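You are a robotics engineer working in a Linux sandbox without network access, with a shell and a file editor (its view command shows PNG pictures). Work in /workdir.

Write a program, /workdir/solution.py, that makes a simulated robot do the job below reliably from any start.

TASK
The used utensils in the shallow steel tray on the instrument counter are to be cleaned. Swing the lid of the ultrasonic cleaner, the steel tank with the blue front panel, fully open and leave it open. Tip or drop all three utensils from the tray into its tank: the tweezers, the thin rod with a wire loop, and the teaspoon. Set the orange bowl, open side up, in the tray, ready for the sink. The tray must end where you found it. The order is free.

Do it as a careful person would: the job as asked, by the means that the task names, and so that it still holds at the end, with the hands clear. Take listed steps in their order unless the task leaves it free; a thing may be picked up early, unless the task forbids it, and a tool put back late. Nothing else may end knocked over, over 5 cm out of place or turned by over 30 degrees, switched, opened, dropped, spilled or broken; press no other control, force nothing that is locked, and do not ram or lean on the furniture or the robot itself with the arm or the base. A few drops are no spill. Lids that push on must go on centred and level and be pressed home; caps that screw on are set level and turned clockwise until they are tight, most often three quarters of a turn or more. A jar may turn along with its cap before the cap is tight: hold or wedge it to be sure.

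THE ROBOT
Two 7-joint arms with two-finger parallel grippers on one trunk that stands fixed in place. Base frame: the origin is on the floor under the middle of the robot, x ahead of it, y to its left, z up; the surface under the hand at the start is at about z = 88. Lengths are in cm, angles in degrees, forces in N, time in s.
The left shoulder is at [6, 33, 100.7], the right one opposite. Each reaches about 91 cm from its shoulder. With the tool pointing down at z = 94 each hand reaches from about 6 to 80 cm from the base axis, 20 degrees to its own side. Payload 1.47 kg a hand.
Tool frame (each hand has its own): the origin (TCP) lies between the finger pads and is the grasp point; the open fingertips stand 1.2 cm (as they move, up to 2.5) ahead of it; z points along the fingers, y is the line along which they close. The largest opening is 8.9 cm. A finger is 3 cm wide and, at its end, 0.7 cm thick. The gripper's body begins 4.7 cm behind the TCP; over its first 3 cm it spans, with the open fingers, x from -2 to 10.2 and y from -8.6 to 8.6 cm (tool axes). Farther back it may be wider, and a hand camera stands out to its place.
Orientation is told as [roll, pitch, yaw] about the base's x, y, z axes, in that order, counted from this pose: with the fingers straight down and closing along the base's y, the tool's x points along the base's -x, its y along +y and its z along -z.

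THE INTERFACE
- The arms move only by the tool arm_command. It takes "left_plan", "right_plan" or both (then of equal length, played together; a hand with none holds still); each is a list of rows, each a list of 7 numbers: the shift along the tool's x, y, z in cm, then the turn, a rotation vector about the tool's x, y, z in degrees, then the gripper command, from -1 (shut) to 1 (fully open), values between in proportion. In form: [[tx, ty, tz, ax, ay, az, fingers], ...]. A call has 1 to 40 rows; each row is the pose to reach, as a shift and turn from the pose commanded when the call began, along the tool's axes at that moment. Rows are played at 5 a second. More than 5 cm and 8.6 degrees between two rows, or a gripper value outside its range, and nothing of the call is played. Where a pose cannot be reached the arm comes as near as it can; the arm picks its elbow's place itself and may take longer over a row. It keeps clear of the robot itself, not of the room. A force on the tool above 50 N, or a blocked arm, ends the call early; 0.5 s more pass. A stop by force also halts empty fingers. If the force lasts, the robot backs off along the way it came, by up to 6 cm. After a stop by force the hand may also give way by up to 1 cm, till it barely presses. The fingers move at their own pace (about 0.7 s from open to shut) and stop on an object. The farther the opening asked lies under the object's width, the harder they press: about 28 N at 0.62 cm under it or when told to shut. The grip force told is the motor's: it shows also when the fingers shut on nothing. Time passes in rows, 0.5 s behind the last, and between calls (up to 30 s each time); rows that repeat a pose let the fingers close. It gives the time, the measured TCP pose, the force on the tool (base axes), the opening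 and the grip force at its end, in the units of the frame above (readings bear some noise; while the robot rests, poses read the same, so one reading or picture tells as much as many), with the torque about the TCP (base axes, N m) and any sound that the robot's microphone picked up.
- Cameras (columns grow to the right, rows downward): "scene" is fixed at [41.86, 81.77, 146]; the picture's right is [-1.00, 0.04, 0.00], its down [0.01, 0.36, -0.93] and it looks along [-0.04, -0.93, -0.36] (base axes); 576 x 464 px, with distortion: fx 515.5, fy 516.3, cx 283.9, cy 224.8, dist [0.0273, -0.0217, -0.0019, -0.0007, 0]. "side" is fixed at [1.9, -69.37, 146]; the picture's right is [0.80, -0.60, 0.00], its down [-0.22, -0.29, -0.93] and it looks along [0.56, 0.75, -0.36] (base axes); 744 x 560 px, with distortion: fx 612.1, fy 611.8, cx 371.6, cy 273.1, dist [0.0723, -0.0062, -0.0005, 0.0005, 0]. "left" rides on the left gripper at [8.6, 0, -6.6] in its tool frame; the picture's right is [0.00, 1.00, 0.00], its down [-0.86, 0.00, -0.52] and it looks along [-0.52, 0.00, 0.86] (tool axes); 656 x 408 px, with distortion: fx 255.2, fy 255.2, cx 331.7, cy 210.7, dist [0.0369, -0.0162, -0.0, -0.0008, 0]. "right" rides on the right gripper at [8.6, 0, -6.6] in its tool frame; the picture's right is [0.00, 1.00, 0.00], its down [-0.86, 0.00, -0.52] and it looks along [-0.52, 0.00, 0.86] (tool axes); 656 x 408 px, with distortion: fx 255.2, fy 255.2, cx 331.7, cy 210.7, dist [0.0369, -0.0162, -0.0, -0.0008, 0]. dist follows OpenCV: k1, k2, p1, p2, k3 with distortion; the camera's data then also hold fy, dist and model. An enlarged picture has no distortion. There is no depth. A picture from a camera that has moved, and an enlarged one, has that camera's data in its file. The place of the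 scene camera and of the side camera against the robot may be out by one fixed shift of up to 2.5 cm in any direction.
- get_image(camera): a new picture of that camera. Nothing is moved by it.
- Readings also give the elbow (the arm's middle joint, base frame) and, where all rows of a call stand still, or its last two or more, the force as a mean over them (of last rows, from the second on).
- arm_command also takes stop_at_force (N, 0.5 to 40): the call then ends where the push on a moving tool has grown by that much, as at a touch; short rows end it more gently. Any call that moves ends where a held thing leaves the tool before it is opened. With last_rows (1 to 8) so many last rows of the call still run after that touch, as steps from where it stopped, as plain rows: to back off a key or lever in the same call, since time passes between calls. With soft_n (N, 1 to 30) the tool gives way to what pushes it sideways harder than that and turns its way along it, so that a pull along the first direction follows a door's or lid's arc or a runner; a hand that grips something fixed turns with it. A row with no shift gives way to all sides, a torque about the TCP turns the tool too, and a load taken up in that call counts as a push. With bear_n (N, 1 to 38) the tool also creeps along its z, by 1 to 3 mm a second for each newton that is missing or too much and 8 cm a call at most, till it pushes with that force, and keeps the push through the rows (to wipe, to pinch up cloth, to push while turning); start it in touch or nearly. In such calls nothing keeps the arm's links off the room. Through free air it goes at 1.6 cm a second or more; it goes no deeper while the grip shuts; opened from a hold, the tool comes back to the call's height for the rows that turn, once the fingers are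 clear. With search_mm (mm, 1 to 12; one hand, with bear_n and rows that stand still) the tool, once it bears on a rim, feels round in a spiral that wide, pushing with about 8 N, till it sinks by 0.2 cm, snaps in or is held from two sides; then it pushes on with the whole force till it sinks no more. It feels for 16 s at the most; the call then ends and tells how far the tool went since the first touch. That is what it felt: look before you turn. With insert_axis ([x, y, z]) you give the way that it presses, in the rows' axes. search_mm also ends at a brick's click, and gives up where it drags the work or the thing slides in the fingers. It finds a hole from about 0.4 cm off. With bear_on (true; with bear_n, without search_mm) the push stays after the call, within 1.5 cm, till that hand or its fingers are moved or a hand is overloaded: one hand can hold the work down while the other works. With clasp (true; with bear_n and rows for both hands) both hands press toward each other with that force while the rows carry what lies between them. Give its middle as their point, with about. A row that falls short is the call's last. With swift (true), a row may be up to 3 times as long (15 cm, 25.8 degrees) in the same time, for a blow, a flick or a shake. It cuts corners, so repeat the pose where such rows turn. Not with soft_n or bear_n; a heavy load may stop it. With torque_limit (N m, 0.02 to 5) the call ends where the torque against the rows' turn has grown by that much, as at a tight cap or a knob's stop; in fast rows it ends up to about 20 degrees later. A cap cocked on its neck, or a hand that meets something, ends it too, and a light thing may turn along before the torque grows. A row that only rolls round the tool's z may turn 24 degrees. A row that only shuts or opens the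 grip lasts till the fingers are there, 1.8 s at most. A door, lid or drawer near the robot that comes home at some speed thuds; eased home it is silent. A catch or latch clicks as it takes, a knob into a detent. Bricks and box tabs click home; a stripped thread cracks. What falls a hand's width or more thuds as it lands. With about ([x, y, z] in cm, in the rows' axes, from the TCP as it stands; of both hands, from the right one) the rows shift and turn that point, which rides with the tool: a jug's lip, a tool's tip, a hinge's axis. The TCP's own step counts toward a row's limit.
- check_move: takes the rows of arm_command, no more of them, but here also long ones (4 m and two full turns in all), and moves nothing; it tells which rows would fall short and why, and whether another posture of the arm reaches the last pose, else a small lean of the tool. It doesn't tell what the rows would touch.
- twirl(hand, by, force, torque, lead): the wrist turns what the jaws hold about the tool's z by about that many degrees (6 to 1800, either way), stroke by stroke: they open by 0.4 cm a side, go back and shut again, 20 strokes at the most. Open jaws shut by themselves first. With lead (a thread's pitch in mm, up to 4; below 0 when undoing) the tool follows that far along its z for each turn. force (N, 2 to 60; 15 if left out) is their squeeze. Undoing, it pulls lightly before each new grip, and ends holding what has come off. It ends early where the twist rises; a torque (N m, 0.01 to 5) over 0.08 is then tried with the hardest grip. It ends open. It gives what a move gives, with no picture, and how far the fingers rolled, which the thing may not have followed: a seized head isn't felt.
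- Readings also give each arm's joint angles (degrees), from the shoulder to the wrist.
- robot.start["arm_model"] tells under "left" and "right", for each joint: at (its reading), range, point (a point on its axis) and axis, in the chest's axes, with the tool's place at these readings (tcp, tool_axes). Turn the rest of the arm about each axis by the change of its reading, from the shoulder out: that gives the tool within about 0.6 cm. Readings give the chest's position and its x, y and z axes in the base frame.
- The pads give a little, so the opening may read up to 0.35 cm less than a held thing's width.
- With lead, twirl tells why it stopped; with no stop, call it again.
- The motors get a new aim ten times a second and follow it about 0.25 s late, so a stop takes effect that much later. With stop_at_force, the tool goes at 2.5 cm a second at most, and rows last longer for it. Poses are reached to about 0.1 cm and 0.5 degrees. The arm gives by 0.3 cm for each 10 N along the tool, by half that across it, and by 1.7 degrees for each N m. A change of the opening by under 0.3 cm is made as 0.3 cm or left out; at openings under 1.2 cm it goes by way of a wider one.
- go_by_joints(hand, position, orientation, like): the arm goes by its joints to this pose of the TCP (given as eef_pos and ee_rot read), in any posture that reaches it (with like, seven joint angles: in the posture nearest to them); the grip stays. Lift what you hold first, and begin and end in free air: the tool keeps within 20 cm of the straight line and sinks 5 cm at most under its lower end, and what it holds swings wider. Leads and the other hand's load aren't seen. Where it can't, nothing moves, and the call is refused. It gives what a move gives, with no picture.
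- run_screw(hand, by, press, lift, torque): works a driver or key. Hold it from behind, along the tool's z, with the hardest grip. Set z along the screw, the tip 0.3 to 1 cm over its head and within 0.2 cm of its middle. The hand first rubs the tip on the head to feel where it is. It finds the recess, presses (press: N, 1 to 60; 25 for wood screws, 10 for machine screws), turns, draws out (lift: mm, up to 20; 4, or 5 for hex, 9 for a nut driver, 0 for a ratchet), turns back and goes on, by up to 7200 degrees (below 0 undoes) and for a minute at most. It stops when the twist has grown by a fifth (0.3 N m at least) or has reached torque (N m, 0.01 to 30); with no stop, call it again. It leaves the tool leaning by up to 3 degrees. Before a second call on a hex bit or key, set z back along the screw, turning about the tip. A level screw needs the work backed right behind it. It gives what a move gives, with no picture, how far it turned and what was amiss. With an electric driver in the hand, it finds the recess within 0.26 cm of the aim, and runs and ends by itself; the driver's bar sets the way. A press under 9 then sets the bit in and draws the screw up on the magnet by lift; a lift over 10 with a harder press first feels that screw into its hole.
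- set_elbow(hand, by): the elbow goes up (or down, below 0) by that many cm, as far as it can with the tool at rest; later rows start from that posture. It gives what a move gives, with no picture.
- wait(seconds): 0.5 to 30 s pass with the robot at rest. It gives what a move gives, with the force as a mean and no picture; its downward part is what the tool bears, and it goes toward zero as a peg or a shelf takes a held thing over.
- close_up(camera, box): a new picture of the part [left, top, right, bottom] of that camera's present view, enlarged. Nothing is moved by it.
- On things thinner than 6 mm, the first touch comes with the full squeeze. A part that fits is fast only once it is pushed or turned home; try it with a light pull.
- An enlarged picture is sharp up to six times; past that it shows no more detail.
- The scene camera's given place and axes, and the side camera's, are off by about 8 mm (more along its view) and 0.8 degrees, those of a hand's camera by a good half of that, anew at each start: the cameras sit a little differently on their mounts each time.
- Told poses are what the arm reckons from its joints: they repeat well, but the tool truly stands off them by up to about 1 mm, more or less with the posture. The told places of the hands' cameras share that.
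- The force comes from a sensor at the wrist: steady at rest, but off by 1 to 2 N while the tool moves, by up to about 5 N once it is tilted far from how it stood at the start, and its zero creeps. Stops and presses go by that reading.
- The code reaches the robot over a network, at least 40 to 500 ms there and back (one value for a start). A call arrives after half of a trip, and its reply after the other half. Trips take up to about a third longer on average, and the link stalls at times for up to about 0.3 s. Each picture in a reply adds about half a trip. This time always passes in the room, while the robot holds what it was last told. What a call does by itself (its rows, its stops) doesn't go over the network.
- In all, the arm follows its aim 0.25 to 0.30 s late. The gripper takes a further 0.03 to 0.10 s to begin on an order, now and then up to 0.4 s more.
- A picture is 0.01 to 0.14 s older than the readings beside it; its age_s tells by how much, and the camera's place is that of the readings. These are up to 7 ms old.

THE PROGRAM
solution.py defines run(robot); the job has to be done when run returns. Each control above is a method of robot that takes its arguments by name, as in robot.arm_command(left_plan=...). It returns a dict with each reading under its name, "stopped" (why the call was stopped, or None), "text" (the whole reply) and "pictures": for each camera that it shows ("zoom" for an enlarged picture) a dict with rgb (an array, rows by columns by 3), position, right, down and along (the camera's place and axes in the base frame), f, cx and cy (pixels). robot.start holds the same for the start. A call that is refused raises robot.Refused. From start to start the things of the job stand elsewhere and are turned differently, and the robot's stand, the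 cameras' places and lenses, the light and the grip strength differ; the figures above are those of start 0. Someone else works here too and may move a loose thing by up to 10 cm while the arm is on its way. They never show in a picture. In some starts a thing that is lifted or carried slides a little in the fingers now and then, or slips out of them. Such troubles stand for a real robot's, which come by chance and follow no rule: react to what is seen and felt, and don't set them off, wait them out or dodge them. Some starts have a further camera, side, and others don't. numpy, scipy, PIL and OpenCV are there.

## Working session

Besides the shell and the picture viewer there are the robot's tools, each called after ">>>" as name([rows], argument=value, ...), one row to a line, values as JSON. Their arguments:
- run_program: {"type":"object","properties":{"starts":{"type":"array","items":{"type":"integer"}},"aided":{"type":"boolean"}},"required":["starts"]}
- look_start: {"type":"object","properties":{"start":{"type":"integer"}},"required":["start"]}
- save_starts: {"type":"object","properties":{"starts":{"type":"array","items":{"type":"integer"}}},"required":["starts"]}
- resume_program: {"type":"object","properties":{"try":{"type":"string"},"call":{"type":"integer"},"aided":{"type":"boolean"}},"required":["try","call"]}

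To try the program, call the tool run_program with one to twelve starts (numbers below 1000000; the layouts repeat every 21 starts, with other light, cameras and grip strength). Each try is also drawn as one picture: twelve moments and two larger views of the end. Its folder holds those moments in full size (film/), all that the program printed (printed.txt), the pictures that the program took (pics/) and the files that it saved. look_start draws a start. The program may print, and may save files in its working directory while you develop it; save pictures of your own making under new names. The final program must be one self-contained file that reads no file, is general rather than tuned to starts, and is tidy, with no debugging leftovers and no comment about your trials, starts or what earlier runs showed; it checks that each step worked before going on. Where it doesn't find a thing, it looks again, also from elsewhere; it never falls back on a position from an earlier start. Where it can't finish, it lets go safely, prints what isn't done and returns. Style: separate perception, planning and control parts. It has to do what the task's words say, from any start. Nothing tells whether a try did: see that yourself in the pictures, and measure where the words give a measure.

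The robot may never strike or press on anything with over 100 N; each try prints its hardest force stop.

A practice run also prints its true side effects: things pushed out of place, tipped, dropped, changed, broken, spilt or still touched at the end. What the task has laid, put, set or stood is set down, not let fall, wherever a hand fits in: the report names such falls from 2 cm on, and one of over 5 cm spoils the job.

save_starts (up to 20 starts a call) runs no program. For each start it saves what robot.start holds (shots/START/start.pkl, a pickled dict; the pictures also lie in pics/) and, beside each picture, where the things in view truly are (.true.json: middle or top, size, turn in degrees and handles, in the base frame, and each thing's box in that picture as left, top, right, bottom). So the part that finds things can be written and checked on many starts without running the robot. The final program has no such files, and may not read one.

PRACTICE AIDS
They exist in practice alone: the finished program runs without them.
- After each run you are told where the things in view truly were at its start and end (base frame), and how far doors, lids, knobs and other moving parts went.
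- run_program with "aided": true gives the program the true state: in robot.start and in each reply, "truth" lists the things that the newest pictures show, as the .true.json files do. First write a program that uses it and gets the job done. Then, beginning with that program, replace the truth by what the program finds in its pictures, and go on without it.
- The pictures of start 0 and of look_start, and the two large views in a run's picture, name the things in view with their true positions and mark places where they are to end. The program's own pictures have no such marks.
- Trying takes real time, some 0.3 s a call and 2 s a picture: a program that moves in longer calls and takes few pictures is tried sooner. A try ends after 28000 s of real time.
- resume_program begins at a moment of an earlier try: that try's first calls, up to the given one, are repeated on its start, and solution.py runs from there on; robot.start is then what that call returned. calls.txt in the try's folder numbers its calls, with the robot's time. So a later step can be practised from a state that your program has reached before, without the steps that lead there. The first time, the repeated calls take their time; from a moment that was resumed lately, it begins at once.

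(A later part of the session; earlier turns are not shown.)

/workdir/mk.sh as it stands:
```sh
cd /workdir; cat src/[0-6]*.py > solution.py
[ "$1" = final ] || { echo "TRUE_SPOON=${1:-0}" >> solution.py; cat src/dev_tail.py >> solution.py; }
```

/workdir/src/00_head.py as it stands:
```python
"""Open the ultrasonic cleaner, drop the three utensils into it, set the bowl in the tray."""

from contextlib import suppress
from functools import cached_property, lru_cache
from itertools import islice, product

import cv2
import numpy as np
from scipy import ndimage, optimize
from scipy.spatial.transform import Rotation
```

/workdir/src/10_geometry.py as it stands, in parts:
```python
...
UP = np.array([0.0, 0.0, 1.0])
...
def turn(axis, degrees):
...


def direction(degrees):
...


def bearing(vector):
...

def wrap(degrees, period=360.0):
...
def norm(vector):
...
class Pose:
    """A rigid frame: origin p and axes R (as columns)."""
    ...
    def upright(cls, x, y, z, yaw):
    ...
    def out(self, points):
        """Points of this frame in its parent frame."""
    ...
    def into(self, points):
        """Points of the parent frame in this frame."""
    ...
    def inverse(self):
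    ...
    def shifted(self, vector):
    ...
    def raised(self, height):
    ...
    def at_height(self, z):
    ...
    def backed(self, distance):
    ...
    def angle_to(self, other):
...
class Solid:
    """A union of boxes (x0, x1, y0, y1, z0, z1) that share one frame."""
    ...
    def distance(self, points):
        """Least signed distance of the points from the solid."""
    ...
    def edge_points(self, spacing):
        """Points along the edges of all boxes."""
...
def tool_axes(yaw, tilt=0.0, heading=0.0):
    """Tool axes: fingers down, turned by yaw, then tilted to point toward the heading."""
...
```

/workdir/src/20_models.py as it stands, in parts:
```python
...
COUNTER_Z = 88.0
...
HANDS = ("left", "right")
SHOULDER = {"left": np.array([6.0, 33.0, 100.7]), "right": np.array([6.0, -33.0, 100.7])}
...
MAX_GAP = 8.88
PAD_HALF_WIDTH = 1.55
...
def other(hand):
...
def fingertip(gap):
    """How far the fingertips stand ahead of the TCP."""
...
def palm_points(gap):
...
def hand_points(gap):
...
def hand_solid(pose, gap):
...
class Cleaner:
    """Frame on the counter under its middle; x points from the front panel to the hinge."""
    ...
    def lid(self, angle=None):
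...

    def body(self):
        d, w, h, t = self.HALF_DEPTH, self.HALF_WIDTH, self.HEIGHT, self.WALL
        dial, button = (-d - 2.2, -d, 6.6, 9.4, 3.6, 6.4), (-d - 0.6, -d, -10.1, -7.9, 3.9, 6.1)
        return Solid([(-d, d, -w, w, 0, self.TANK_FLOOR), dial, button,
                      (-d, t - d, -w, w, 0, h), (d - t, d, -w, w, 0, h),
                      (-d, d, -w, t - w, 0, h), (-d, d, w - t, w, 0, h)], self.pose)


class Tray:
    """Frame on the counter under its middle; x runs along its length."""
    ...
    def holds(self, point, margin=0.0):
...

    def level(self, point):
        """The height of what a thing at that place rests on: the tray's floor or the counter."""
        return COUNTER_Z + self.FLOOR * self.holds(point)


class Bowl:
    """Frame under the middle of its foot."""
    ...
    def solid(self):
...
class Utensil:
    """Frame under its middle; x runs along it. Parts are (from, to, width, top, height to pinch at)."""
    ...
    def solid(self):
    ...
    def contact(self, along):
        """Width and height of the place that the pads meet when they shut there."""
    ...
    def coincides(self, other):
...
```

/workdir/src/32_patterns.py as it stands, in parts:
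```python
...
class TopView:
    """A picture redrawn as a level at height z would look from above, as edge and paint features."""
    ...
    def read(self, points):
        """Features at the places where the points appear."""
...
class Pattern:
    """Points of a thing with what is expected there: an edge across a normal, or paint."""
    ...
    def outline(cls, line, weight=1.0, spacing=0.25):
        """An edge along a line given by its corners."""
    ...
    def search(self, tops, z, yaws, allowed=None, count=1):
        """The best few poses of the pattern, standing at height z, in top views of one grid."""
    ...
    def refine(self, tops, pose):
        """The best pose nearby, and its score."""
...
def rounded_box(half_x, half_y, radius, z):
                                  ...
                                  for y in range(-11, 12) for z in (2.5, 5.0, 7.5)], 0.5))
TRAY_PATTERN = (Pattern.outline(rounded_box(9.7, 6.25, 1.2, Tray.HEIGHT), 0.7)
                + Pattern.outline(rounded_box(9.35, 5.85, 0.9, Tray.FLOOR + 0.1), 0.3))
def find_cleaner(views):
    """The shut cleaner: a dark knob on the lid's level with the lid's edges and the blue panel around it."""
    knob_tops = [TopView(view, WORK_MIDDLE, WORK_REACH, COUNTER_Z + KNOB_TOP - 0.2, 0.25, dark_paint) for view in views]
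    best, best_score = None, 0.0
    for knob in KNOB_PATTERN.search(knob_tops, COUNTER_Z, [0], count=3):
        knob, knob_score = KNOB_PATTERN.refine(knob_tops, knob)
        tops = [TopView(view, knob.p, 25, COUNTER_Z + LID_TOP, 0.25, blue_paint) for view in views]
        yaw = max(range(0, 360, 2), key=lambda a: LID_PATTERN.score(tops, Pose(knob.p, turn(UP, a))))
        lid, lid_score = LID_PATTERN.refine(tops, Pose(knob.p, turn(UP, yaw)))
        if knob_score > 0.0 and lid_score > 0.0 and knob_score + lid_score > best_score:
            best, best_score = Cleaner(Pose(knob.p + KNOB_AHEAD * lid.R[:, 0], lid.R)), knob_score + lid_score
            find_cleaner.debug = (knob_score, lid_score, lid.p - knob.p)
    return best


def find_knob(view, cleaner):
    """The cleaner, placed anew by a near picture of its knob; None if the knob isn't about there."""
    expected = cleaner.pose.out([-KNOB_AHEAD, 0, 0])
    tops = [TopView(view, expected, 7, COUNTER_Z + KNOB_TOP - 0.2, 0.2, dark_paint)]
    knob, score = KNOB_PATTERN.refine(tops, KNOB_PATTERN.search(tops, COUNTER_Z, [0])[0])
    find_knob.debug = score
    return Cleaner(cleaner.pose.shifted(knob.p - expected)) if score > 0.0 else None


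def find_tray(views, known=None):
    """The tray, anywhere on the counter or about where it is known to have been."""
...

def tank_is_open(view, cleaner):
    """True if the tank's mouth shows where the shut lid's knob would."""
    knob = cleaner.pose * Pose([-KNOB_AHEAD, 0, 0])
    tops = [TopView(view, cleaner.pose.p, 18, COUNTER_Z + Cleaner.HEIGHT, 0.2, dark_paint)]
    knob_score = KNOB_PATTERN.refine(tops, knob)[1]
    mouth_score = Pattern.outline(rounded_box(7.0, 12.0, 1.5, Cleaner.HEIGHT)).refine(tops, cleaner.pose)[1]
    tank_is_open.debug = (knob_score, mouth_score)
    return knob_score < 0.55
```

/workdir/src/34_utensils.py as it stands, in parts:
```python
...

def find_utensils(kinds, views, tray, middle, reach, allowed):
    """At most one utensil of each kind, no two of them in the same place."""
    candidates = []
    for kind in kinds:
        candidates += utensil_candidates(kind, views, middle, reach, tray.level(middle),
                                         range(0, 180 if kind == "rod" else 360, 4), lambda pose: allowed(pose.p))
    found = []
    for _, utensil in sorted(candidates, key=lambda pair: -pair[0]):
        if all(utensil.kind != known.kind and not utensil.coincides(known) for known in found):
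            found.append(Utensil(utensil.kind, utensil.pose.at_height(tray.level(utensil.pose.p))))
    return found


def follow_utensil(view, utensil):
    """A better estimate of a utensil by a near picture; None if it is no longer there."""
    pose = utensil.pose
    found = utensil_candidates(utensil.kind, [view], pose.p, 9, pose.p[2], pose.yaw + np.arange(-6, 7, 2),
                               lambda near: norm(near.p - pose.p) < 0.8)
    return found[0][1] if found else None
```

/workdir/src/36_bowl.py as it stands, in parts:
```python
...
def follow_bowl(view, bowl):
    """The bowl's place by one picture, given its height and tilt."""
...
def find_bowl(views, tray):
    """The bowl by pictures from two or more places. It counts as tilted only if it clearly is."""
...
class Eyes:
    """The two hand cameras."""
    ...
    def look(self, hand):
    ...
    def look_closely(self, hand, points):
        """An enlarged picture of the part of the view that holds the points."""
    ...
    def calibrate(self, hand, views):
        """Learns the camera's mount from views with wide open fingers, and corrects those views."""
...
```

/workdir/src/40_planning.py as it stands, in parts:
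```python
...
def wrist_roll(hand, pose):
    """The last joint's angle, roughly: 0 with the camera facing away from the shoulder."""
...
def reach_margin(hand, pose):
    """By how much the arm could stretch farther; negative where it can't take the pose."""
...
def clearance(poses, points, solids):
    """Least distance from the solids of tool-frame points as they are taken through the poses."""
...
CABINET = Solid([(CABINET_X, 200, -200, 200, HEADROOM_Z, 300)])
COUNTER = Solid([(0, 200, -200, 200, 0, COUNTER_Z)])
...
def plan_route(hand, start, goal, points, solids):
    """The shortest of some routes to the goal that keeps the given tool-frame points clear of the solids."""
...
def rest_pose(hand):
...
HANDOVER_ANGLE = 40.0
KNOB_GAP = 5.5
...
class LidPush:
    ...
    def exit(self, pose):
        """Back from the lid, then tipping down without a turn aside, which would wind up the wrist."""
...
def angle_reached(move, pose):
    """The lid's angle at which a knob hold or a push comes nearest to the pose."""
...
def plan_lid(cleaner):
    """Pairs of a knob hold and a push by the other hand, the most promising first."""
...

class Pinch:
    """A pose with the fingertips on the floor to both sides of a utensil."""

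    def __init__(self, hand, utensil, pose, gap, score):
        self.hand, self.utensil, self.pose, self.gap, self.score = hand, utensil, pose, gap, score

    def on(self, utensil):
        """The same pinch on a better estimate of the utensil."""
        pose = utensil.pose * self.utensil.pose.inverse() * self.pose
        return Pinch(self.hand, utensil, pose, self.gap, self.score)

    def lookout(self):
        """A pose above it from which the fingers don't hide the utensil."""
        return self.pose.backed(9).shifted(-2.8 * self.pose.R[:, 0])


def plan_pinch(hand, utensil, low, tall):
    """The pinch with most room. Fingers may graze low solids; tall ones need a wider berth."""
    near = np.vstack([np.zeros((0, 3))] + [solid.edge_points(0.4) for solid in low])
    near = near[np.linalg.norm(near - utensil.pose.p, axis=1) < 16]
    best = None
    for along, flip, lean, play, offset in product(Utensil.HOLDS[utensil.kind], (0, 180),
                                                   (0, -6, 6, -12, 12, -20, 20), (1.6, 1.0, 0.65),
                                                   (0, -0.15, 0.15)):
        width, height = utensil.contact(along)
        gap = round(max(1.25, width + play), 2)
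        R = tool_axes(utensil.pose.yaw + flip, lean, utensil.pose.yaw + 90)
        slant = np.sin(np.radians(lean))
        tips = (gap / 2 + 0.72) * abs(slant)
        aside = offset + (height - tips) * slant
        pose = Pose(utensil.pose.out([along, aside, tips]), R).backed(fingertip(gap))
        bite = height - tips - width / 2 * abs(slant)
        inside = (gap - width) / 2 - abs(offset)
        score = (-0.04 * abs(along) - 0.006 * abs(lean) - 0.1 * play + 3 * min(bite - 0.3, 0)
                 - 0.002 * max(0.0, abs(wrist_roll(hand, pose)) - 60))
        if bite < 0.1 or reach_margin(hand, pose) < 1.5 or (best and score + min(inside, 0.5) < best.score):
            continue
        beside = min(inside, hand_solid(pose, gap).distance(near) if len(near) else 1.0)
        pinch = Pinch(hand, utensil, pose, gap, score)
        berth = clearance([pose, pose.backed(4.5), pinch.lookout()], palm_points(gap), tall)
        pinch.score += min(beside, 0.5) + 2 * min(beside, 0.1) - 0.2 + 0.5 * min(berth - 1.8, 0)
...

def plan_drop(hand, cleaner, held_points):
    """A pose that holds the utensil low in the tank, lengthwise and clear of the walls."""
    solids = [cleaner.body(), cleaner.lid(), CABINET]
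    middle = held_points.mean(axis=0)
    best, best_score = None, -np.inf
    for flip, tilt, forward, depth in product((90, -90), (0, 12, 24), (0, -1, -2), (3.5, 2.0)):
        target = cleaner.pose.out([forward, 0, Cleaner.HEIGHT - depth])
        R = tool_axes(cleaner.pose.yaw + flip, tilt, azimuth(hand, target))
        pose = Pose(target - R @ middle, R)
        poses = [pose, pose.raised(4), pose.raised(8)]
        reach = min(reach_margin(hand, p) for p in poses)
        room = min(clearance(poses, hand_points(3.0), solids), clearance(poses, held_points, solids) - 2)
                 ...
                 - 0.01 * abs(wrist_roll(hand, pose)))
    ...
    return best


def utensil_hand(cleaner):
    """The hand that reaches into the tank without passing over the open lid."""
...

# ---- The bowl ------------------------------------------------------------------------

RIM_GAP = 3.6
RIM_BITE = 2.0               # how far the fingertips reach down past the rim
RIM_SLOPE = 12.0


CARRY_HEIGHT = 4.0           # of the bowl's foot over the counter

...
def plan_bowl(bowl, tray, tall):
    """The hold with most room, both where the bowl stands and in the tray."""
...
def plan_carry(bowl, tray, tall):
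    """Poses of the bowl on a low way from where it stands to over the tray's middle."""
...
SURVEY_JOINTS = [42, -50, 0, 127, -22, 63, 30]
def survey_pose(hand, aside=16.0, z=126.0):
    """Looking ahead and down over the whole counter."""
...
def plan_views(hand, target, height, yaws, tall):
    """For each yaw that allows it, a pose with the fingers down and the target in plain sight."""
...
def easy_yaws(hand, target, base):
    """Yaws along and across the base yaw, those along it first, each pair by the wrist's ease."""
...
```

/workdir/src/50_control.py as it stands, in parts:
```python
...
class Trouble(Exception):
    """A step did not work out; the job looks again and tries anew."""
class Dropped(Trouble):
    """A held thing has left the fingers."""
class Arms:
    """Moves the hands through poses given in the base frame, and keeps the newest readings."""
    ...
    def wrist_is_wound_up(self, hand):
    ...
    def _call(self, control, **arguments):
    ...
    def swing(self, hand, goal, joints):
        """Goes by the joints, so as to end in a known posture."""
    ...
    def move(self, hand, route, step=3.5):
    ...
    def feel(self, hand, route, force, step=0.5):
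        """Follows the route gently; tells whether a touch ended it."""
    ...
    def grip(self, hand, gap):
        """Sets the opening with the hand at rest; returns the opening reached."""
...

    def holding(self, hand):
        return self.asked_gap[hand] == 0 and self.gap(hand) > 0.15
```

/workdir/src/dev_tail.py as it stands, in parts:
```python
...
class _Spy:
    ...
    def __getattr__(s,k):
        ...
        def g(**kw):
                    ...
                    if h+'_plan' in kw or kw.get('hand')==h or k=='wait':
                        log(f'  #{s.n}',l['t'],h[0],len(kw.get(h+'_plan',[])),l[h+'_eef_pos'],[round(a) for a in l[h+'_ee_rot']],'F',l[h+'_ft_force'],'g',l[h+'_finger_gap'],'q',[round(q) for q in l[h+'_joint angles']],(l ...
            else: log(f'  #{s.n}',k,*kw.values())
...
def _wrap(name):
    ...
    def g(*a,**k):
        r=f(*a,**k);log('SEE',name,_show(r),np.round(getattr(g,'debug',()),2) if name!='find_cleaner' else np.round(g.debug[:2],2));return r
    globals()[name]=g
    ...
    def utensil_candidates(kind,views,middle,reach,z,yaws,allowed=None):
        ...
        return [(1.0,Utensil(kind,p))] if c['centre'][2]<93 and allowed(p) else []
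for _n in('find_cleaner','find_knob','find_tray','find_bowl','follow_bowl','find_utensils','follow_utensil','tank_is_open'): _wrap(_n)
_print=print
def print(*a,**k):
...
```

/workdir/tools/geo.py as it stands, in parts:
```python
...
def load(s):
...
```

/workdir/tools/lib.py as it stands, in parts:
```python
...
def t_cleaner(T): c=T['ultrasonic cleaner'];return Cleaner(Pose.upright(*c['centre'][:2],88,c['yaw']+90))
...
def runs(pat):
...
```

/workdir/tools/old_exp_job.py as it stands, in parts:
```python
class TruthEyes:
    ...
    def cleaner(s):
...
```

View /workdir/v/a.png

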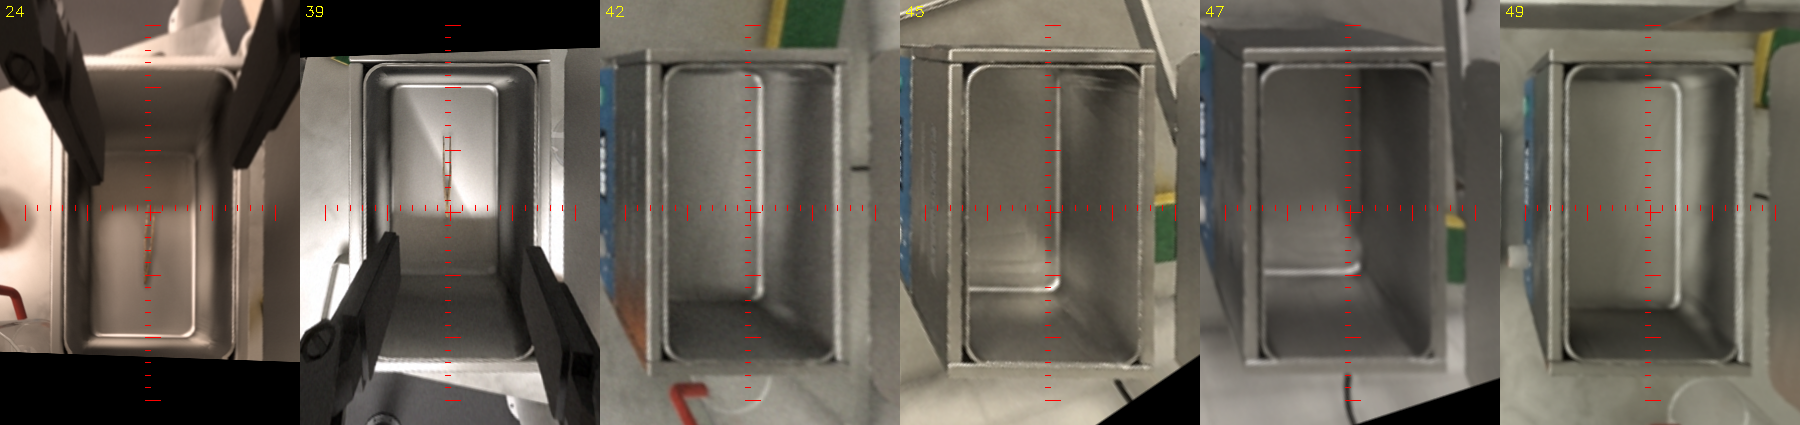

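```bash
cd /workdir; cat > tools/ed.py <<'E'
def sub(f,a,b):
    f='/workdir/src/'+f;s=open(f).read();assert s.count(a)==1,(f,a,s.count(a));open(f,'w').write(s.replace(a,b))
def between(f,a,b,new):
    f='/workdir/src/'+f;s=open(f).read();i=s.index(a);j=s.index(b,i) if b else len(s);open(f,'w').write(s[:i]+new+s[j:])
E
python3 - <<'E'
exec(open('/workdir/tools/ed.py').read())
# ---------------- perception
between('32_patterns.py','def tank_is_open',None,'''def find_tank(view, cleaner):
    """The open cleaner: where it was, unless its mouth clearly shows elsewhere."""
    tops = [TopView(view, cleaner.pose.p, 24, COUNTER_Z + Cleaner.HEIGHT, 0.25)]
    score = MOUTH_PATTERN.refine(tops, cleaner.pose)[1]
    yaws = cleaner.pose.yaw + np.arange(-30, 31, 3)
    pose, best = MOUTH_PATTERN.refine(tops, MOUTH_PATTERN.search(tops, COUNTER_Z, yaws)[0])
    find_tank.debug = (score, best, norm(pose.p - cleaner.pose.p))
    return Cleaner(pose if best > max(0.5, score + 0.2) else cleaner.pose, Cleaner.OPEN_ANGLE)
''')
sub('32_patterns.py','TRAY_PATTERN = (','''MOUTH_PATTERN = (Pattern.outline(rounded_box(6.9, 11.8, 2.0, Cleaner.HEIGHT), 0.6)
                 + Pattern.outline(rounded_box(8.2, 13.1, 0.3, Cleaner.HEIGHT), 0.4))
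TRAY_PATTERN = (''')
sub('32_patterns.py','knob_score > 0.0 and lid_score > 0.0','knob_score > 0.5 and lid_score > 0.33')
sub('32_patterns.py','knob.p - expected)) if score > 0.0','knob.p - expected)) if score > 0.65')
between('34_utensils.py','def find_utensils','def follow_utensil','''def find_utensils(kinds, views, middle, reach, level, allowed):
    """At most one utensil of each kind, no two in the same place. level(point) is what they lie on."""
    candidates = []
    for kind in kinds:
        yaws = range(0, 180 if kind == "rod" else 360, 4)
        candidates += utensil_candidates(kind, views, middle, reach, level(middle), yaws, lambda pose: allowed(pose.p))
    found = []
    for _, utensil in sorted(candidates, key=lambda pair: -pair[0]):
        if all(utensil.kind != known.kind and not utensil.coincides(known) for known in found):
            found.append(Utensil(utensil.kind, utensil.pose.at_height(level(utensil.pose.p))))
    return found


''')
sub('20_models.py','''    def body(self):''','''    def holds(self, point):
        x, y, _ = np.abs(self.pose.into(point))
        return x < self.HALF_DEPTH - self.WALL and y < self.HALF_WIDTH - self.WALL

    def body(self):''')
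sub('20_models.py','''    def level(self, point):''','''    def is_near(self, other):
        return norm(self.pose.p - other.pose.p) < 2.0 and abs(wrap(self.pose.yaw - other.pose.yaw, 180)) < 8

    def level(self, point):''')
# ---------------- planning
between('40_planning.py','class Pinch:','def plan_drop','''class Pinch:
    """A pose with the fingertips on the floor to both sides of a utensil; the pads overlap it by the bite."""

    def __init__(self, utensil, pose, gap, bite, score):
        self.utensil, self.pose, self.gap, self.bite, self.score = utensil, pose, gap, bite, score

    def on(self, utensil):
        """The same pinch on a better estimate of the utensil."""
        pose = utensil.pose * self.utensil.pose.inverse() * self.pose
        return Pinch(utensil, pose, self.gap, self.bite, self.score)

    def lookout(self):
        """A pose above it from which the fingers don't hide the utensil."""
        return self.pose.backed(9).shifted(-2.8 * self.pose.R[:, 0])

    def jaws(self):
        """The space between the fingers."""
        tip = fingertip(self.gap)
        return Solid([(-PAD_HALF_WIDTH, PAD_HALF_WIDTH, -self.gap / 2, self.gap / 2, tip - 4, tip)], self.pose)


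def possible_pinches(utensil, pitch):
    """Pinches at its holds, leaning across it by various angles and along it by the pitch."""
    for along, flip, lean, play, offset in product(Utensil.HOLDS[utensil.kind], (0, 180), (0, -6, 6, -12, 12, -20, 20, -26, 26),
                                                   (1.6, 1.0, 0.65), (0, -0.15, 0.15)):
        width, height = utensil.contact(along)
        gap = round(max(1.25, width + play), 2)
        R = turn(utensil.pose.R[:, 1], pitch) @ tool_axes(utensil.pose.yaw + flip, lean, utensil.pose.yaw + 90)
        slant = np.sin(np.radians(lean))
        tips = (gap / 2 + 0.72) * abs(slant)
        place = [along, offset + (height - tips) * slant, tips + PAD_HALF_WIDTH * abs(np.sin(np.radians(pitch)))]
        bite = height - tips - width / 2 * abs(slant)
        score = -0.04 * abs(along) - 0.006 * abs(lean) - 0.02 * abs(pitch) - 0.1 * play + 3 * min(bite - 0.3, 0)
        if bite >= 0.1:
            yield Pinch(utensil, Pose(utensil.pose.out(place), R).backed(fingertip(gap)), gap, bite, score), (gap - width) / 2 - abs(offset)


def plan_pinch(hand, utensil, neighbours, low, tall, failed):
    """The pinch with most room that isn't like the failed ones. Fingers may graze the neighbours and
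    the low solids but never straddle the latter; tall solids need a wider berth."""
    def points_near(solids):
        points = np.vstack([[[0, 0, 0]]] + [solid.edge_points(0.4) for solid in solids])
        return points[np.argsort(np.linalg.norm(points - utensil.pose.p, axis=1))[:500]]

    walls, others = points_near(low), points_near([neighbour.solid() for neighbour in neighbours])
    best = None
    for pitch in (0, 20, -20):
        for pinch, play in possible_pinches(utensil, pitch):
            pose = pinch.pose
            pinch.score -= 0.002 * max(0.0, abs(wrist_roll(hand, pose)) - 60)
            if (best and pinch.score + min(play, 0.5) < best.score) or reach_margin(hand, pose) < 1.5:
                continue
            if pinch.jaws().distance(walls) < 0.35:
                continue
            beside = min(play, hand_solid(pose, pinch.gap).distance(np.vstack([walls, others])))
            berth = clearance([pose, pose.backed(4.5), pinch.lookout()], palm_points(pinch.gap), tall)
            pinch.score += (min(beside, 0.5) + 2 * min(beside, 0.1) - 0.2 + 0.5 * min(berth - 1.8, 0)
                            - 0.8 * (pinch.jaws().distance(others) < 0)
                            - 0.6 * sum(np.exp(-norm(pose.p - miss.p) - pose.angle_to(miss) / 20) for miss in failed))
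            if berth > 0.5 and (best is None or pinch.score > best.score):
                best = pinch
        if best and best.score > -0.5:
            break
    return best


''')
sub('40_planning.py','''

# ---- The bowl ------------------------------------------------------------------------
''','''
# ---- The tray ------------------------------------------------------------------------

def plan_slide(tray, home, low, tall):
    """A hand, and its poses astride one of the tray's walls where the tray is and where it belongs."""
    goal = Pose.upright(*home.pose.p, tray.pose.yaw + wrap(home.pose.yaw - tray.pose.yaw, 180))
    best, best_score = None, -np.inf
    for hand, side, flip in product(HANDS, (0, 90, 180, 270), (90, -90)):
        half = Tray.HALF_WIDTH if side % 180 else Tray.HALF_LENGTH
        on_tray = Pose((half - Tray.WALL / 2) * direction(side) + UP, tool_axes(side + flip)).backed(fingertip(0))
        poses = [tray.pose * on_tray, goal * on_tray]
        room = min(clearance(poses, hand_points(RIM_GAP), tall), 2 * clearance(poses[:1], hand_points(RIM_GAP), low))
        score = min(room, 5) - 0.02 * max(abs(wrist_roll(hand, pose)) for pose in poses)
        if room > 0.8 and min(reach_margin(hand, pose) for pose in poses) > 1.5 and score > best_score:
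            best, best_score = (hand, *poses), score
    return best


# ---- The bowl ------------------------------------------------------------------------
''')
sub('40_planning.py','''RIM_SLOPE = 12.0


CARRY''','''RIM_SLOPE = 12.0
CARRY''')
# ---------------- control
sub('50_control.py','''    def holding(self, hand):''','''    def load(self, hand):
        """The downward force on the hand at rest."""
        self._call(self.robot.wait, seconds=0.5)
        return -self.readings[hand + "_ft_force"][2]

    def holding(self, hand):''')
sub('00_head.py','from contextlib','from collections import Counter\nfrom contextlib')
E
cat > src/60_job.py <<'E'


# ======================================================================================
# The job
# ======================================================================================

UTENSIL_WEIGHT = 1.2         # N; more than this in the fingers is not a utensil alone


class Job:
    """What is known of the things so far, and the steps of the work."""

    def __init__(self, robot):
        self.arms = Arms(robot)
        self.eyes = Eyes(robot, self.arms)
        self.first_views = {hand: self.eyes.view(hand, robot.start["pictures"][hand]) for hand in HANDS}
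        self.cleaner = self.tray = self.tray_home = self.bowl = None
        self.in_tank = []                      # kinds of the utensils that are in the tank
        self.failed_pinches = []               # poses at which the fingers caught no utensil
        self.slipped_at = None                 # where a utensil last left the fingers on its way
        self.searches = 0                      # for a missing utensil, in vain
        self.lid_open = self.tray_empty = self.bowl_set = False
        self.failures = Counter()

    # ---- Getting about ---------------------------------------------------------------

    def tall(self):
        return [CABINET] + ([self.cleaner.body(), self.cleaner.lid()] if self.cleaner else [])

    def low(self):
        return ([self.tray.walls()] if self.tray else []) + ([self.bowl.solid()] if self.bowl else [])

    def travel(self, hand, goal, gap=None, held=np.zeros((0, 3)), step=3.5):
        """Takes the hand, and the points that it holds, round all that is known to be in the way."""
        arms = self.arms
        if gap is not None and gap < arms.asked_gap[hand] - 0.05:
            arms.grip(hand, gap)
        solids = self.tall() + self.low() + [COUNTER, hand_solid(arms.pose(other(hand)), arms.gap(other(hand)))]
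        points = np.vstack([hand_points(round(arms.gap(hand), 1)), held])
        route = plan_route(hand, arms.pose(hand), goal, points, solids)
        if route is None:
            raise Trouble(f"there is no free way for the {hand} hand")
        arms.move(hand, route, step)
        if gap is not None and gap > arms.asked_gap[hand] + 0.05:
            arms.grip(hand, gap)

    def park(self, hand):
        pose, rest = self.arms.pose(hand), rest_pose(hand)
        if norm(pose.p - rest.p) > 1.0 or pose.angle_to(rest) > 4.0:
            self.travel(hand, rest)

    def make_way_for(self, hand):
        """Parks the other hand, and unwinds this hand's wrist if it needs that."""
        self.park(other(hand))
        if self.arms.wrist_is_wound_up(hand):
            with suppress(Trouble):
                self.park(hand)
            self.arms.swing(hand, survey_pose(hand), SURVEY_JOINTS)

    def let_go(self, hand, gap):
        """Opens the fingers that far and draws them back."""
        self.arms.grip(hand, gap)
        self.arms.move(hand, [self.arms.pose(hand).backed(6)], 1.2)

    def views_of(self, hand, target, height, base_yaw, points=None):
        """Pictures of a place from one side after another; enlarged to the points, if given."""
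        self.make_way_for(hand)
        for pose in plan_views(hand, target, height, easy_yaws(hand, target, base_yaw), self.tall()):
            self.travel(hand, pose, MAX_GAP)
            yield self.eyes.look(hand) if points is None else self.eyes.look_closely(hand, points)

    # ---- Finding the things ----------------------------------------------------------

    def survey(self):
        """Looks over the counter with both hands, from further places while anything is missing."""
        views = []
        for hand in HANDS:
            try:
                self.arms.swing(hand, survey_pose(hand), SURVEY_JOINTS)
            except Trouble:
                self.travel(hand, survey_pose(hand))
            self.arms.grip(hand, MAX_GAP)
            pair = [self.eyes.look(hand)] + [view for view in [self.first_views[hand]] if view.gap > MAX_GAP - 0.1]
            self.eyes.calibrate(hand, pair)
            views += pair
        for aside, z in ((26, 124), (12, 130), (None, None)):
            self.cleaner = self.cleaner or find_cleaner(views) or find_cleaner(views[-2:])
            self.tray = self.tray_home = self.tray or find_tray(views)
            self.bowl = self.bowl or (self.tray and find_bowl(views, self.tray))
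            if (self.cleaner and self.tray and self.bowl) or aside is None:
                break
            for hand in HANDS:
                self.make_way_for(hand)
                self.travel(hand, survey_pose(hand, aside, z))
                views.append(self.eyes.look(hand))
        if not (self.cleaner and self.tray):
            raise Trouble("the cleaner or the tray wasn't found")

    # ---- The lid ---------------------------------------------------------------------

    def open_lid(self):
        plans = plan_lid(self.cleaner)
        if not plans:
            raise Trouble("the lid is out of reach")
        hold, push = plans[min(self.failures[self.open_lid] // 2 * 3, len(plans) - 1)]
        self.make_way_for(push.hand)
        self.make_way_for(hold.hand)
        try:
            self.take_knob(hold)
            self.hand_over(hold.on(self.cleaner), push.on(self.cleaner))
            self.push_open(push.on(self.cleaner))
        except Trouble:
            self.leave_lid(hold.on(self.cleaner), push.on(self.cleaner))
            if not self.check_lid():
                raise
        else:
            if not self.check_lid():
                raise Trouble("the lid fell shut")

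    def take_knob(self, hold):
        hand = hold.hand
        for _ in range(3):
            self.travel(hand, hold.on(self.cleaner).pose(0).backed(7), KNOB_GAP)
            seen = find_knob(self.eyes.look(hand), self.cleaner)
            if seen is None:
                raise Trouble("the knob isn't where it was")
            shift, self.cleaner = norm(seen.pose.p - self.cleaner.pose.p), seen
            if shift < 1.0:
                break
        hold = hold.on(self.cleaner)
        self.arms.move(hand, [hold.pose(0).backed(6.5)])
        if self.arms.feel(hand, [hold.pose(0)], 6):
            raise Trouble("the hand met something on its way to the knob")
        if abs(self.arms.grip(hand, 0) - 2 * Cleaner.KNOB_RADIUS) > 0.6:
            raise Trouble("the fingers missed the knob")

    def hand_over(self, hold, push):
        """Lifts the lid by its knob, then lets it rest on the other hand's fingers."""
        arms = self.arms
        self.cleaner.lid_angle = HANDOVER_ANGLE
        arms.move(hold.hand, [hold.pose(angle) for angle in np.arange(4, HANDOVER_ANGLE + 1, 4)])
        entry = push.entry()
        self.travel(push.hand, entry[0], 0)
        if not arms.holding(hold.hand):
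            raise Dropped("the knob slipped out of the fingers")
        arms.feel(push.hand, entry[1:] + [push.pose(HANDOVER_ANGLE, 0.2)], 4)
        if norm(arms.pose(push.hand).p - push.pose(HANDOVER_ANGLE, 0.2).p) > 2.0:
            raise Trouble("the fingers didn't get under the lid")
        arms.grip(hold.hand, KNOB_GAP)
        arms.move(hold.hand, [arms.pose(hold.hand).backed(5)])
        self.park(hold.hand)

    def push_open(self, push):
        """Pushes the lid on till it is felt to stand at its stop."""
        arms, hand = self.arms, push.hand
        arms.feel(hand, [push.pose(angle) for angle in np.arange(HANDOVER_ANGLE + 5, 96, 5)], 12)
        for force in (2.5, 5.0):
            if angle_reached(push, arms.pose(hand)) < 90:
                break
            if not arms.feel(hand, [push.pose(Cleaner.OPEN_ANGLE + 6)], force, 0.1):
                break
            if angle_reached(push, arms.pose(hand)) > Cleaner.OPEN_ANGLE - 2.5:
                self.cleaner.lid_angle = Cleaner.OPEN_ANGLE
                arms.move(hand, push.exit(arms.pose(hand)))
                return
        raise Trouble("the lid wasn't felt at its stop")

    def leave_lid(self, hold, push):
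        """Takes both hands off the lid, letting it down as far as they can."""
        arms = self.arms
        pusher, angle = arms.pose(push.hand), angle_reached(push, arms.pose(push.hand))
        if norm(push.pose(angle).p - pusher.p) < 12 and pusher.angle_to(push.pose(angle)) < 5:
            arms.feel(push.hand, [push.pose(a) for a in np.arange(angle, HANDOVER_ANGLE, -5)] + push.entry()[:1], 8)
        if arms.holding(hold.hand):
            angles = np.append(np.arange(angle_reached(hold, arms.pose(hold.hand)), 0, -4), 0)
            arms.feel(hold.hand, [hold.pose(a) for a in angles], 10)
        if arms.asked_gap[hold.hand] == 0 or norm(arms.pose(hold.hand).p - hold.pose(0).p) < 6:
            self.let_go(hold.hand, KNOB_GAP)

    def check_lid(self):
        """Looks with both hands off the lid, which then either lies shut or leans on its stop."""
        hand = utensil_hand(self.cleaner)
        self.make_way_for(hand)
        self.travel(hand, survey_pose(hand), MAX_GAP)
        view = self.eyes.look(hand)
        self.cleaner = find_cleaner([view]) or find_tank(view, self.cleaner)
        self.lid_open = self.cleaner.lid_angle > 0
        return self.lid_open

    # ---- The utensils ----------------------------------------------------------------

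    def missing(self):
        return [kind for kind in Utensil.PARTS if kind not in self.in_tank]

    def clear_utensil(self):
        hand = utensil_hand(self.cleaner)
        found = self.look_in_tray(hand) or self.search_counter(hand)
        if found:
            self.move_utensil(hand, found)
        elif not self.search_tank(hand):
            self.searches += 1
            raise Trouble("a utensil is nowhere to be seen")

    def check_tray(self):
        hand = utensil_hand(self.cleaner)
        found = self.look_in_tray(hand)
        self.tray_empty = not found
        if found:
            self.move_utensil(hand, found)

    def look_in_tray(self, hand):
        """The utensils that lie in the tray; looks from further sides if it sees none that is missing."""
        found, views = [], []
        for view in islice(self.views_of(hand, self.tray.pose.p, 18, self.tray.pose.yaw, self.tray.walls().edge_points(5)), 3):
            views.append(view)
            tray = find_tray(views, self.tray) or find_tray([self.eyes.look(hand)])
            if tray and not tray.is_near(self.tray):
                self.tray = tray
                raise Trouble("the tray isn't where it was")
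            self.tray = tray or self.tray
            found = find_utensils(Utensil.PARTS, views, self.tray.pose.p, 12, self.tray.level, self.tray.holds)
            if len(self.in_tank) >= len(Utensil.PARTS) or any(utensil.kind in self.missing() for utensil in found):
                break
        return found

    def search_counter(self, hand):
        """Looks for the missing utensils round the place of the last slip, and round the tray."""
        places = [self.slipped_at, self.tray.pose.p, (self.tray.pose.p + self.cleaner.pose.p) / 2]
        place = Pose([p for p in places if p is not None][min(self.searches, 1 + (self.slipped_at is not None))]).at_height(COUNTER_Z).p
        body, views = self.cleaner.body(), []
        while body.distance([place + UP]) < 5 and norm(self.tray.pose.p - place) > 1:
            place += direction(bearing(self.tray.pose.p - place))
        for view in islice(self.views_of(hand, place, 22, 90 + 45 * self.searches), 4):
            views.append(view)
            if len(views) > 1:
                found = find_utensils(self.missing(), views, place, 20, self.tray.level, lambda p: body.distance([p + UP]) > 0)
                if found:
                    return found
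        return []

    def search_tank(self, hand):
        """Tells whether a missing utensil has fallen into the tank by itself."""
        floor = self.cleaner.pose.p + Cleaner.TANK_FLOOR * UP
        views = list(islice(self.views_of(hand, floor, 16, self.cleaner.pose.yaw + 90), 2))
        found = views and find_utensils(Utensil.PARTS, views, floor, 14, lambda point: floor[2], self.cleaner.holds)
        fallen = [utensil.kind for utensil in found if utensil.kind in self.missing()]
        self.in_tank += fallen
        return bool(fallen)

    def move_utensil(self, hand, found):
        """Takes the one that is easiest to get at into the tank."""
        wanted = [utensil for utensil in found if utensil.kind in self.missing()] or found
        pinches = [plan_pinch(hand, utensil, [u for u in found if u is not utensil], self.low(), self.tall(), self.failed_pinches)
                   for utensil in wanted]
        if not any(pinches):
            raise Trouble("no utensil can be reached")
        pinch = self.aim_pinch(hand, max(filter(None, pinches), key=lambda pinch: pinch.score))
        try:
            self.take_utensil(hand, pinch)
            self.drop_utensil(hand, pinch)
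        except Trouble:
            self.give_up_pinch(hand, pinch)
            raise

    def aim_pinch(self, hand, pinch):
        self.travel(hand, pinch.lookout(), pinch.gap)
        seen = follow_utensil(self.eyes.look_closely(hand, pinch.utensil.solid().edge_points(5)), pinch.utensil)
        if seen is None:
            self.failed_pinches.append(pinch.pose)
            raise Trouble(f"the {pinch.utensil.kind} isn't where it was")
        return pinch.on(seen)

    def take_utensil(self, hand, pinch):
        """Feels for the floor, shuts the fingers and weighs what they have caught."""
        arms, kind = self.arms, pinch.utensil.kind
        arms.move(hand, [pinch.pose.backed(4.5)], 1.5)
        unloaded = arms.load(hand)
        self.failed_pinches.append(pinch.pose)
        if not arms.feel(hand, [pinch.pose.backed(0.4)], 4):
            arms.feel(hand, [pinch.pose.raised(-0.5)], 3, 0.1)
        if arms.pose(hand).p[2] > pinch.pose.p[2] + max(pinch.bite, 0.3):
            raise Trouble(f"a finger came down on something beside the {kind}")
        arms.move(hand, [arms.pose(hand).raised(0.07)])
        arms.grip(hand, 0)
        pinch.pose = arms.pose(hand)
        if not arms.holding(hand):
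            raise Trouble(f"the fingers missed the {kind}")
        arms.move(hand, [pinch.pose.backed(1.5)], 0.5)
        if arms.load(hand) - unloaded > UTENSIL_WEIGHT:
            raise Trouble(f"the fingers caught something heavier than the {kind}")
        self.failed_pinches.pop()

    def drop_utensil(self, hand, pinch):
        """Carries it over the tank and lets it go below the rim."""
        arms, kind = self.arms, pinch.utensil.kind
        held = pinch.pose.into(pinch.utensil.solid().edge_points(2))
        arms.move(hand, [pinch.pose.backed(4.5)], 1.0)
        for _ in range(2):
            planned_for, drop = self.cleaner, plan_drop(hand, self.cleaner, held)
            if drop is None:
                raise Trouble("the tank is out of reach")
            self.travel(hand, drop.raised(8), held=held, step=2.5)
            self.cleaner = find_tank(self.eyes.look(hand), self.cleaner)
            if self.cleaner.pose is planned_for.pose:
                break
        if arms.holding(hand) and arms.feel(hand, [drop], 4) and arms.pose(hand).p[2] > drop.p[2] + 2.0:
            self.lid_open = False
            raise Trouble(f"the {kind} met something over the tank")
        if not arms.holding(hand):
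            raise Dropped(f"the {kind} slipped out of the fingers")
        arms.grip(hand, 3.0)
        self.in_tank.append(kind)
        arms.move(hand, [drop.raised(8)])

    def give_up_pinch(self, hand, pinch):
        """Lays back what the fingers still hold, and frees them."""
        arms = self.arms
        if norm(arms.pose(hand).p - pinch.pose.p) > 6:
            arms.move(hand, [arms.pose(hand).raised(4 * (arms.pose(hand).p[2] < 112))])
            if not arms.holding(hand):
                self.slipped_at = arms.pose(hand).p
                return
            self.travel(hand, pinch.pose.backed(4.5), held=pinch.pose.into(pinch.utensil.solid().edge_points(2)), step=2.5)
        if arms.holding(hand):
            with suppress(Dropped):
                arms.feel(hand, [pinch.pose], 4)
        self.let_go(hand, pinch.gap)

    # ---- The tray --------------------------------------------------------------------

    def look_for_tray(self, hand):
        views = list(islice(self.views_of(hand, self.tray.pose.p, 24, self.tray.pose.yaw), 2))
        self.tray = (views and find_tray(views, self.tray)) or self.tray

    def slide_tray_home(self):
        self.look_for_tray(utensil_hand(self.cleaner))
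        if self.tray.is_near(self.tray_home):
            return
        plan = plan_slide(self.tray, self.tray_home, [self.bowl.solid() if self.bowl else CABINET], self.tall())
        if plan is None:
            raise Trouble("the tray is out of reach")
        arms, (hand, start, goal) = self.arms, plan
        self.make_way_for(hand)
        self.travel(hand, start.backed(7), RIM_GAP)
        try:
            if not arms.feel(hand, [start], 3) and 0.15 < arms.grip(hand, 0) < 1.0:
                arms.feel(hand, [goal], 8)
        finally:
            self.let_go(hand, RIM_GAP)
        self.look_for_tray(hand)
        self.bowl_set = False
        if not self.tray.is_near(self.tray_home):
            raise Trouble("the tray isn't back in its place")

    # ---- The bowl --------------------------------------------------------------------

    def look_for_bowl(self):
        """Finds the bowl, and the tray with it, first where the bowl was and then round about."""
        for place in ([self.bowl.pose.p] if self.bowl else []) + [self.tray.pose.p + [0, y, 0] for y in (20, 0, -20)]:
            hand = min(HANDS, key=lambda hand: norm(place - SHOULDER[hand]) - 10 * (hand == "left"))
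            views = []
            for view in islice(self.views_of(hand, place, 22, 90), 3):
                views.append(view)
                bowl = find_bowl(views, self.tray) if len(views) > 1 else None
                if bowl:
                    self.bowl = bowl
                    if self.tray.holds(bowl.pose.p):
                        self.tray = find_tray(views, self.tray) or self.tray
                    return
        raise Trouble("the bowl wasn't found")

    def bowl_stands_in_tray(self):
        return self.bowl.tilt < 8 and self.tray.holds(self.bowl.pose.p, 4.6)

    def set_bowl(self):
        self.look_for_bowl()
        if not self.bowl_stands_in_tray():
            self.carry_bowl(self.take_bowl())
            self.look_for_bowl()
        self.bowl_set = self.bowl_stands_in_tray()
        if not self.bowl_set:
            raise Trouble("the bowl doesn't stand in the tray")

    def take_bowl(self):
        arms = self.arms
        for _ in range(5):
            hold = plan_bowl(self.bowl, self.tray, self.tall())
            if hold is None:
                raise Trouble("the bowl is out of reach")
            self.make_way_for(hold.hand)
            if all(self.bowl_stays(hold, distance) for distance in (9.0, 3.5)):
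                break
        else:
            raise Trouble("the bowl doesn't stay in one place")
        pose = hold.pose(self.bowl.pose)
        arms.feel(hold.hand, [pose.backed(3.3), pose], 3)
        if norm(arms.pose(hold.hand).p - pose.p) > 0.8 or not 0.2 < arms.grip(hold.hand, 0) < 1.5:
            self.let_go(hold.hand, RIM_GAP)
            raise Trouble("the fingers missed the bowl's rim")
        return hold

    def bowl_stays(self, hold, distance):
        """Comes that near to the hold and tells whether the bowl is still where it was."""
        pose = hold.pose(self.bowl.pose).backed(distance)
        if distance > 5:
            self.travel(hold.hand, pose, RIM_GAP)
        else:
            self.arms.move(hold.hand, [pose], 1.5)
        seen = follow_bowl(self.eyes.look(hold.hand), self.bowl)
        if seen and norm(seen.pose.p - self.bowl.pose.p) < 0.7:
            self.bowl = seen
            return True
        self.bowl = seen or self.bowl
        self.arms.move(hold.hand, [pose.raised(6)])
        self.look_for_bowl()
        return False

    def carry_bowl(self, hold):
        """Carries it low, sets it down by feel and lets it go."""
        arms, hand = self.arms, hold.hand
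        way = plan_carry(self.bowl, self.tray, self.tall())
        try:
            arms.move(hand, [hold.pose(way[0])], 0.7)
            arms.move(hand, [hold.pose(pose) for pose in way[1:]], 2.0)
            if not arms.holding(hand):
                raise Dropped("the bowl slipped out of the fingers")
        finally:
            if arms.holding(hand):
                floor = hold.pose(Pose([0, 0, COUNTER_Z])).p[2]
                with suppress(Dropped):
                    arms.feel(hand, [arms.pose(hand).at_height(floor - 0.5)], 2.5, 0.2)
            self.bowl = Bowl(Pose((arms.pose(hand) * hold.on_bowl.inverse()).p).at_height(COUNTER_Z))
            self.let_go(hand, RIM_GAP)

    # ---- The whole -------------------------------------------------------------------

    def agenda(self):
        """The steps in their order: each with whether it is due, and how often it may fail."""
        found = self.cleaner and self.tray
        return [(self.survey, not found, 2),
                (self.open_lid, found and not self.lid_open, 6),
                (self.clear_utensil, self.lid_open and len(self.in_tank) < len(Utensil.PARTS) and self.searches < 3, 14),
                (self.check_tray, self.lid_open and not self.tray_empty, 2),
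                (self.slide_tray_home, found and not self.tray.is_near(self.tray_home), 3),
                (self.set_bowl, self.lid_open and not self.bowl_set, 7)]

    def undone(self):
        return (["the lid isn't open"] * (not self.lid_open)
                + [f"the {kind} isn't known to be in the tank" for kind in self.missing()[:max(0, 3 - len(self.in_tank))]]
                + ["the tray isn't known to be empty"] * (not self.tray_empty)
                + ["the bowl isn't in the tray"] * (not self.bowl_set)
                + ["the tray isn't where it was found"] * bool(self.tray and not self.tray.is_near(self.tray_home)))

    def do(self):
        while steps := [step for step, due, limit in self.agenda() if due and self.failures[step] < limit]:
            try:
                steps[0]()
            except Trouble as trouble:
                self.failures[steps[0]] += 1
                print(f"A step failed: {trouble}.")
        for hand in HANDS:
            with suppress(Trouble):
                self.park(hand)
        print("Not done: " + "; ".join(self.undone()) + "." if self.undone() else "Done.")


def run(robot):
    Job(robot).do()
E
python3 - <<'E'
exec(open('/workdir/tools/ed.py').read())
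sub('dev_tail.py',"'tank_is_open')","'find_tank')")
sub('dev_tail.py',"'F',l[h+'_ft_force'],","'F',l[h+'_ft_force'],*(['T',l[h+'_wrist_torque']] if k=='wait' else []),")
sub('dev_tail.py',"np.round(g.debug[:2],2)","np.round(getattr(g,'debug',())[:2],2)")
sub('32_patterns.py',"""        if knob_score > 0.5""","""        find_cleaner.all.append((round(knob_score, 2), round(lid_score, 2)))
        if knob_score > 0.5""")
sub('32_patterns.py',"    best, best_score = None, 0.0\n","    best, best_score = None, 0.0\n    find_cleaner.all = []\n")
E
sh mk.sh 1; python3 -c "import solution"; cat > /tmp/e.py <<'E'
exec(open('/workdir/tools/lib.py').read())
for r,S in runs('01[04]*'):
    c=t_cleaner(S[-1]['truth'])
    V=[s['view'] for s in S if s['tag'].split('/')[0] in('start','survey','__init__')][:4]
    f=find_cleaner(V);print(r,'shut',find_cleaner.all[:2],end=' ')
    for s in S:
        if s['tag']=='survey': find_cleaner([s['view']]);print(s['hand'][0],max(find_cleaner.all,key=sum),end=' ')
    for s in S:
        if s['tag'].startswith(('lid_is','open')):
            f=find_cleaner([s['view']]);find_tank(s['view'],c);print('| open',max(find_cleaner.all,key=sum),np.array(find_tank.debug),end=' ')
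        if s['tag']=='tank': find_tank(s['view'],c);print(np.array(find_tank.debug),end=' ')
    print()
E
python3 /tmp/e.py | sed 's/np.float64//g'
```

```text
010_start21 shut [((0.83), (0.94)), ((0.38), (0.1))] l ((0.86), (0.98)) r ((0.86), (0.88)) | open ((0.6), (0.21)) [0.56 0.55 0.12] 
010_start24 shut [((0.77), (0.49)), ((0.45), (0.1))] l ((0.84), (0.76)) r ((0.81), (0.44)) | open ((0.76), (0.19)) [0.63 0.63 0.38] [0.33 0.39 1.23] [0.35 0.4  1.18] [0.33 0.42 1.02] 
010_start28 shut [((0.79), (0.73)), ((0.38), (0.11))] l ((0.82), (0.71)) r ((0.94), (0.6)) | open ((0.59), (0.35)) [0.61 0.63 0.5 ] 
010_start39 shut [((0.76), (0.62)), ((0.43), (0.13))] l ((0.84), (0.6)) r ((0.89), (0.79)) | open ((0.6), (0.38)) [0.68 0.68 0.47] [0.42 0.42 0.72] [0.44 0.43 0.65] [0.44 0.44 0.74] 
014_start42 shut [((0.81), (0.94)), ((0.51), (0.12))] l ((0.87), (1.12)) r ((0.85), (0.77)) | open ((0.62), (0.15)) [0.57 0.59 0.42] 
014_start43 shut [((0.76), (1.01)), ((0.43), (0.11))] l ((0.86), (1.16)) r ((0.87), (0.84)) | open ((0.67), (0.18)) [0.56 0.58 0.44] 
014_start44 shut [((0.84), (0.75)), ((0.36), (0.13))] l ((0.86), (0.7)) r ((0.85), (0.71)) | open ((0.6), (0.14)) [0.57 0.6  0.17] 
014_start45 shut [((0.78), (0.59)), ((0.55), (0.09))] l ((0.86), (0.84)) r ((0.81), (0.41)) | open ((0.73), (0.2)) [0.6  0.6  0.25] 
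014_start46 shut [((0.82), (0.76)), ((0.54), (0.15))] l ((0.86), (0.97)) r ((0.89), (0.66)) | open ((0.62), (0.18)) [0.58 0.64 0.15] 
014_start47 shut [((0.85), (0.63)), ((0.54), (0.17))] l ((0.87), (0.81)) r ((0.83), (0.63)) | open ((0.68), (0.23)) [0.71 0.71 0.64] 
014_start48 shut [((0.82), (0.84)), ((0.45), (0.11))] l ((0.85), (0.95)) r ((0.86), (0.62)) | open ((0.67), (0.24)) [0.57 0.6  0.33] 
014_start49 shut [((0.79), (0.74)), ((0.47), (0.12))] l ((0.81), (0.7)) r ((0.95), (0.57)) | open ((0.71), (0.2)) [0.64 0.62 0.56] 
```

```bash
cd /workdir; python3 - <<'E'
exec(open('/workdir/tools/ed.py').read())
sub('32_patterns.py',"""        find_cleaner.all.append((round(knob_score, 2), round(lid_score, 2)))
        if knob_score > 0.5 and lid_score > 0.33 and knob_score + lid_score > best_score:""","""        find_cleaner.debug = max(find_cleaner.debug, (knob_score, lid_score), key=sum)
        if knob_score > 0.55 and knob_score + lid_score > best_score:""")
sub('32_patterns.py',"    best, best_score = None, 0.0\n    find_cleaner.all = []\n","    best, best_score = None, 1.05\n    find_cleaner.debug = (0, 0)\n")
sub('32_patterns.py',"            find_cleaner.debug = (knob_score, lid_score, lid.p - knob.p)\n","")
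sub('32_patterns.py',"def find_tank(view, cleaner)","def find_tank(views, cleaner)")
sub('32_patterns.py',"tops = [TopView(view, cleaner.pose.p, 24, COUNTER_Z + Cleaner.HEIGHT, 0.25)]","tops = [TopView(view, cleaner.pose.p, 24, COUNTER_Z + Cleaner.HEIGHT, 0.25) for view in views]")
sub('60_job.py',"find_tank(self.eyes.look(hand), self.cleaner)","find_tank([self.eyes.look(hand)], self.cleaner)")
sub('60_job.py','''        hand = utensil_hand(self.cleaner)
        self.make_way_for(hand)
        self.travel(hand, survey_pose(hand), MAX_GAP)
        view = self.eyes.look(hand)
        self.cleaner = find_cleaner([view]) or find_tank(view, self.cleaner)
''','''        views = self.overview()
        self.cleaner = find_cleaner(views) or find_tank(views, self.cleaner)
''')
sub('60_job.py','''            for hand in HANDS:
                self.make_way_for(hand)
                self.travel(hand, survey_pose(hand, aside, z))
                views.append(self.eyes.look(hand))
''','''            views += self.overview(aside, z)
''')
sub('60_job.py','''    # ---- Finding the things ----------------------------------------------------------

''','''    # ---- Finding the things ----------------------------------------------------------

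    def overview(self, *place):
        """A picture of the whole counter by each hand."""
        views = []
        for hand in HANDS:
            self.make_way_for(hand)
            self.travel(hand, survey_pose(hand, *place), MAX_GAP)
            views.append(self.eyes.look(hand))
        return views

''')
sub('60_job.py','''        plans = plan_lid(self.cleaner)
''','''        if self.cleaner.lid_angle > 0 and self.check_lid():
            return
        plans = plan_lid(self.cleaner)
''')
E
sh mk.sh 1; python3 -c "import solution"
```

```text
(no output)
```

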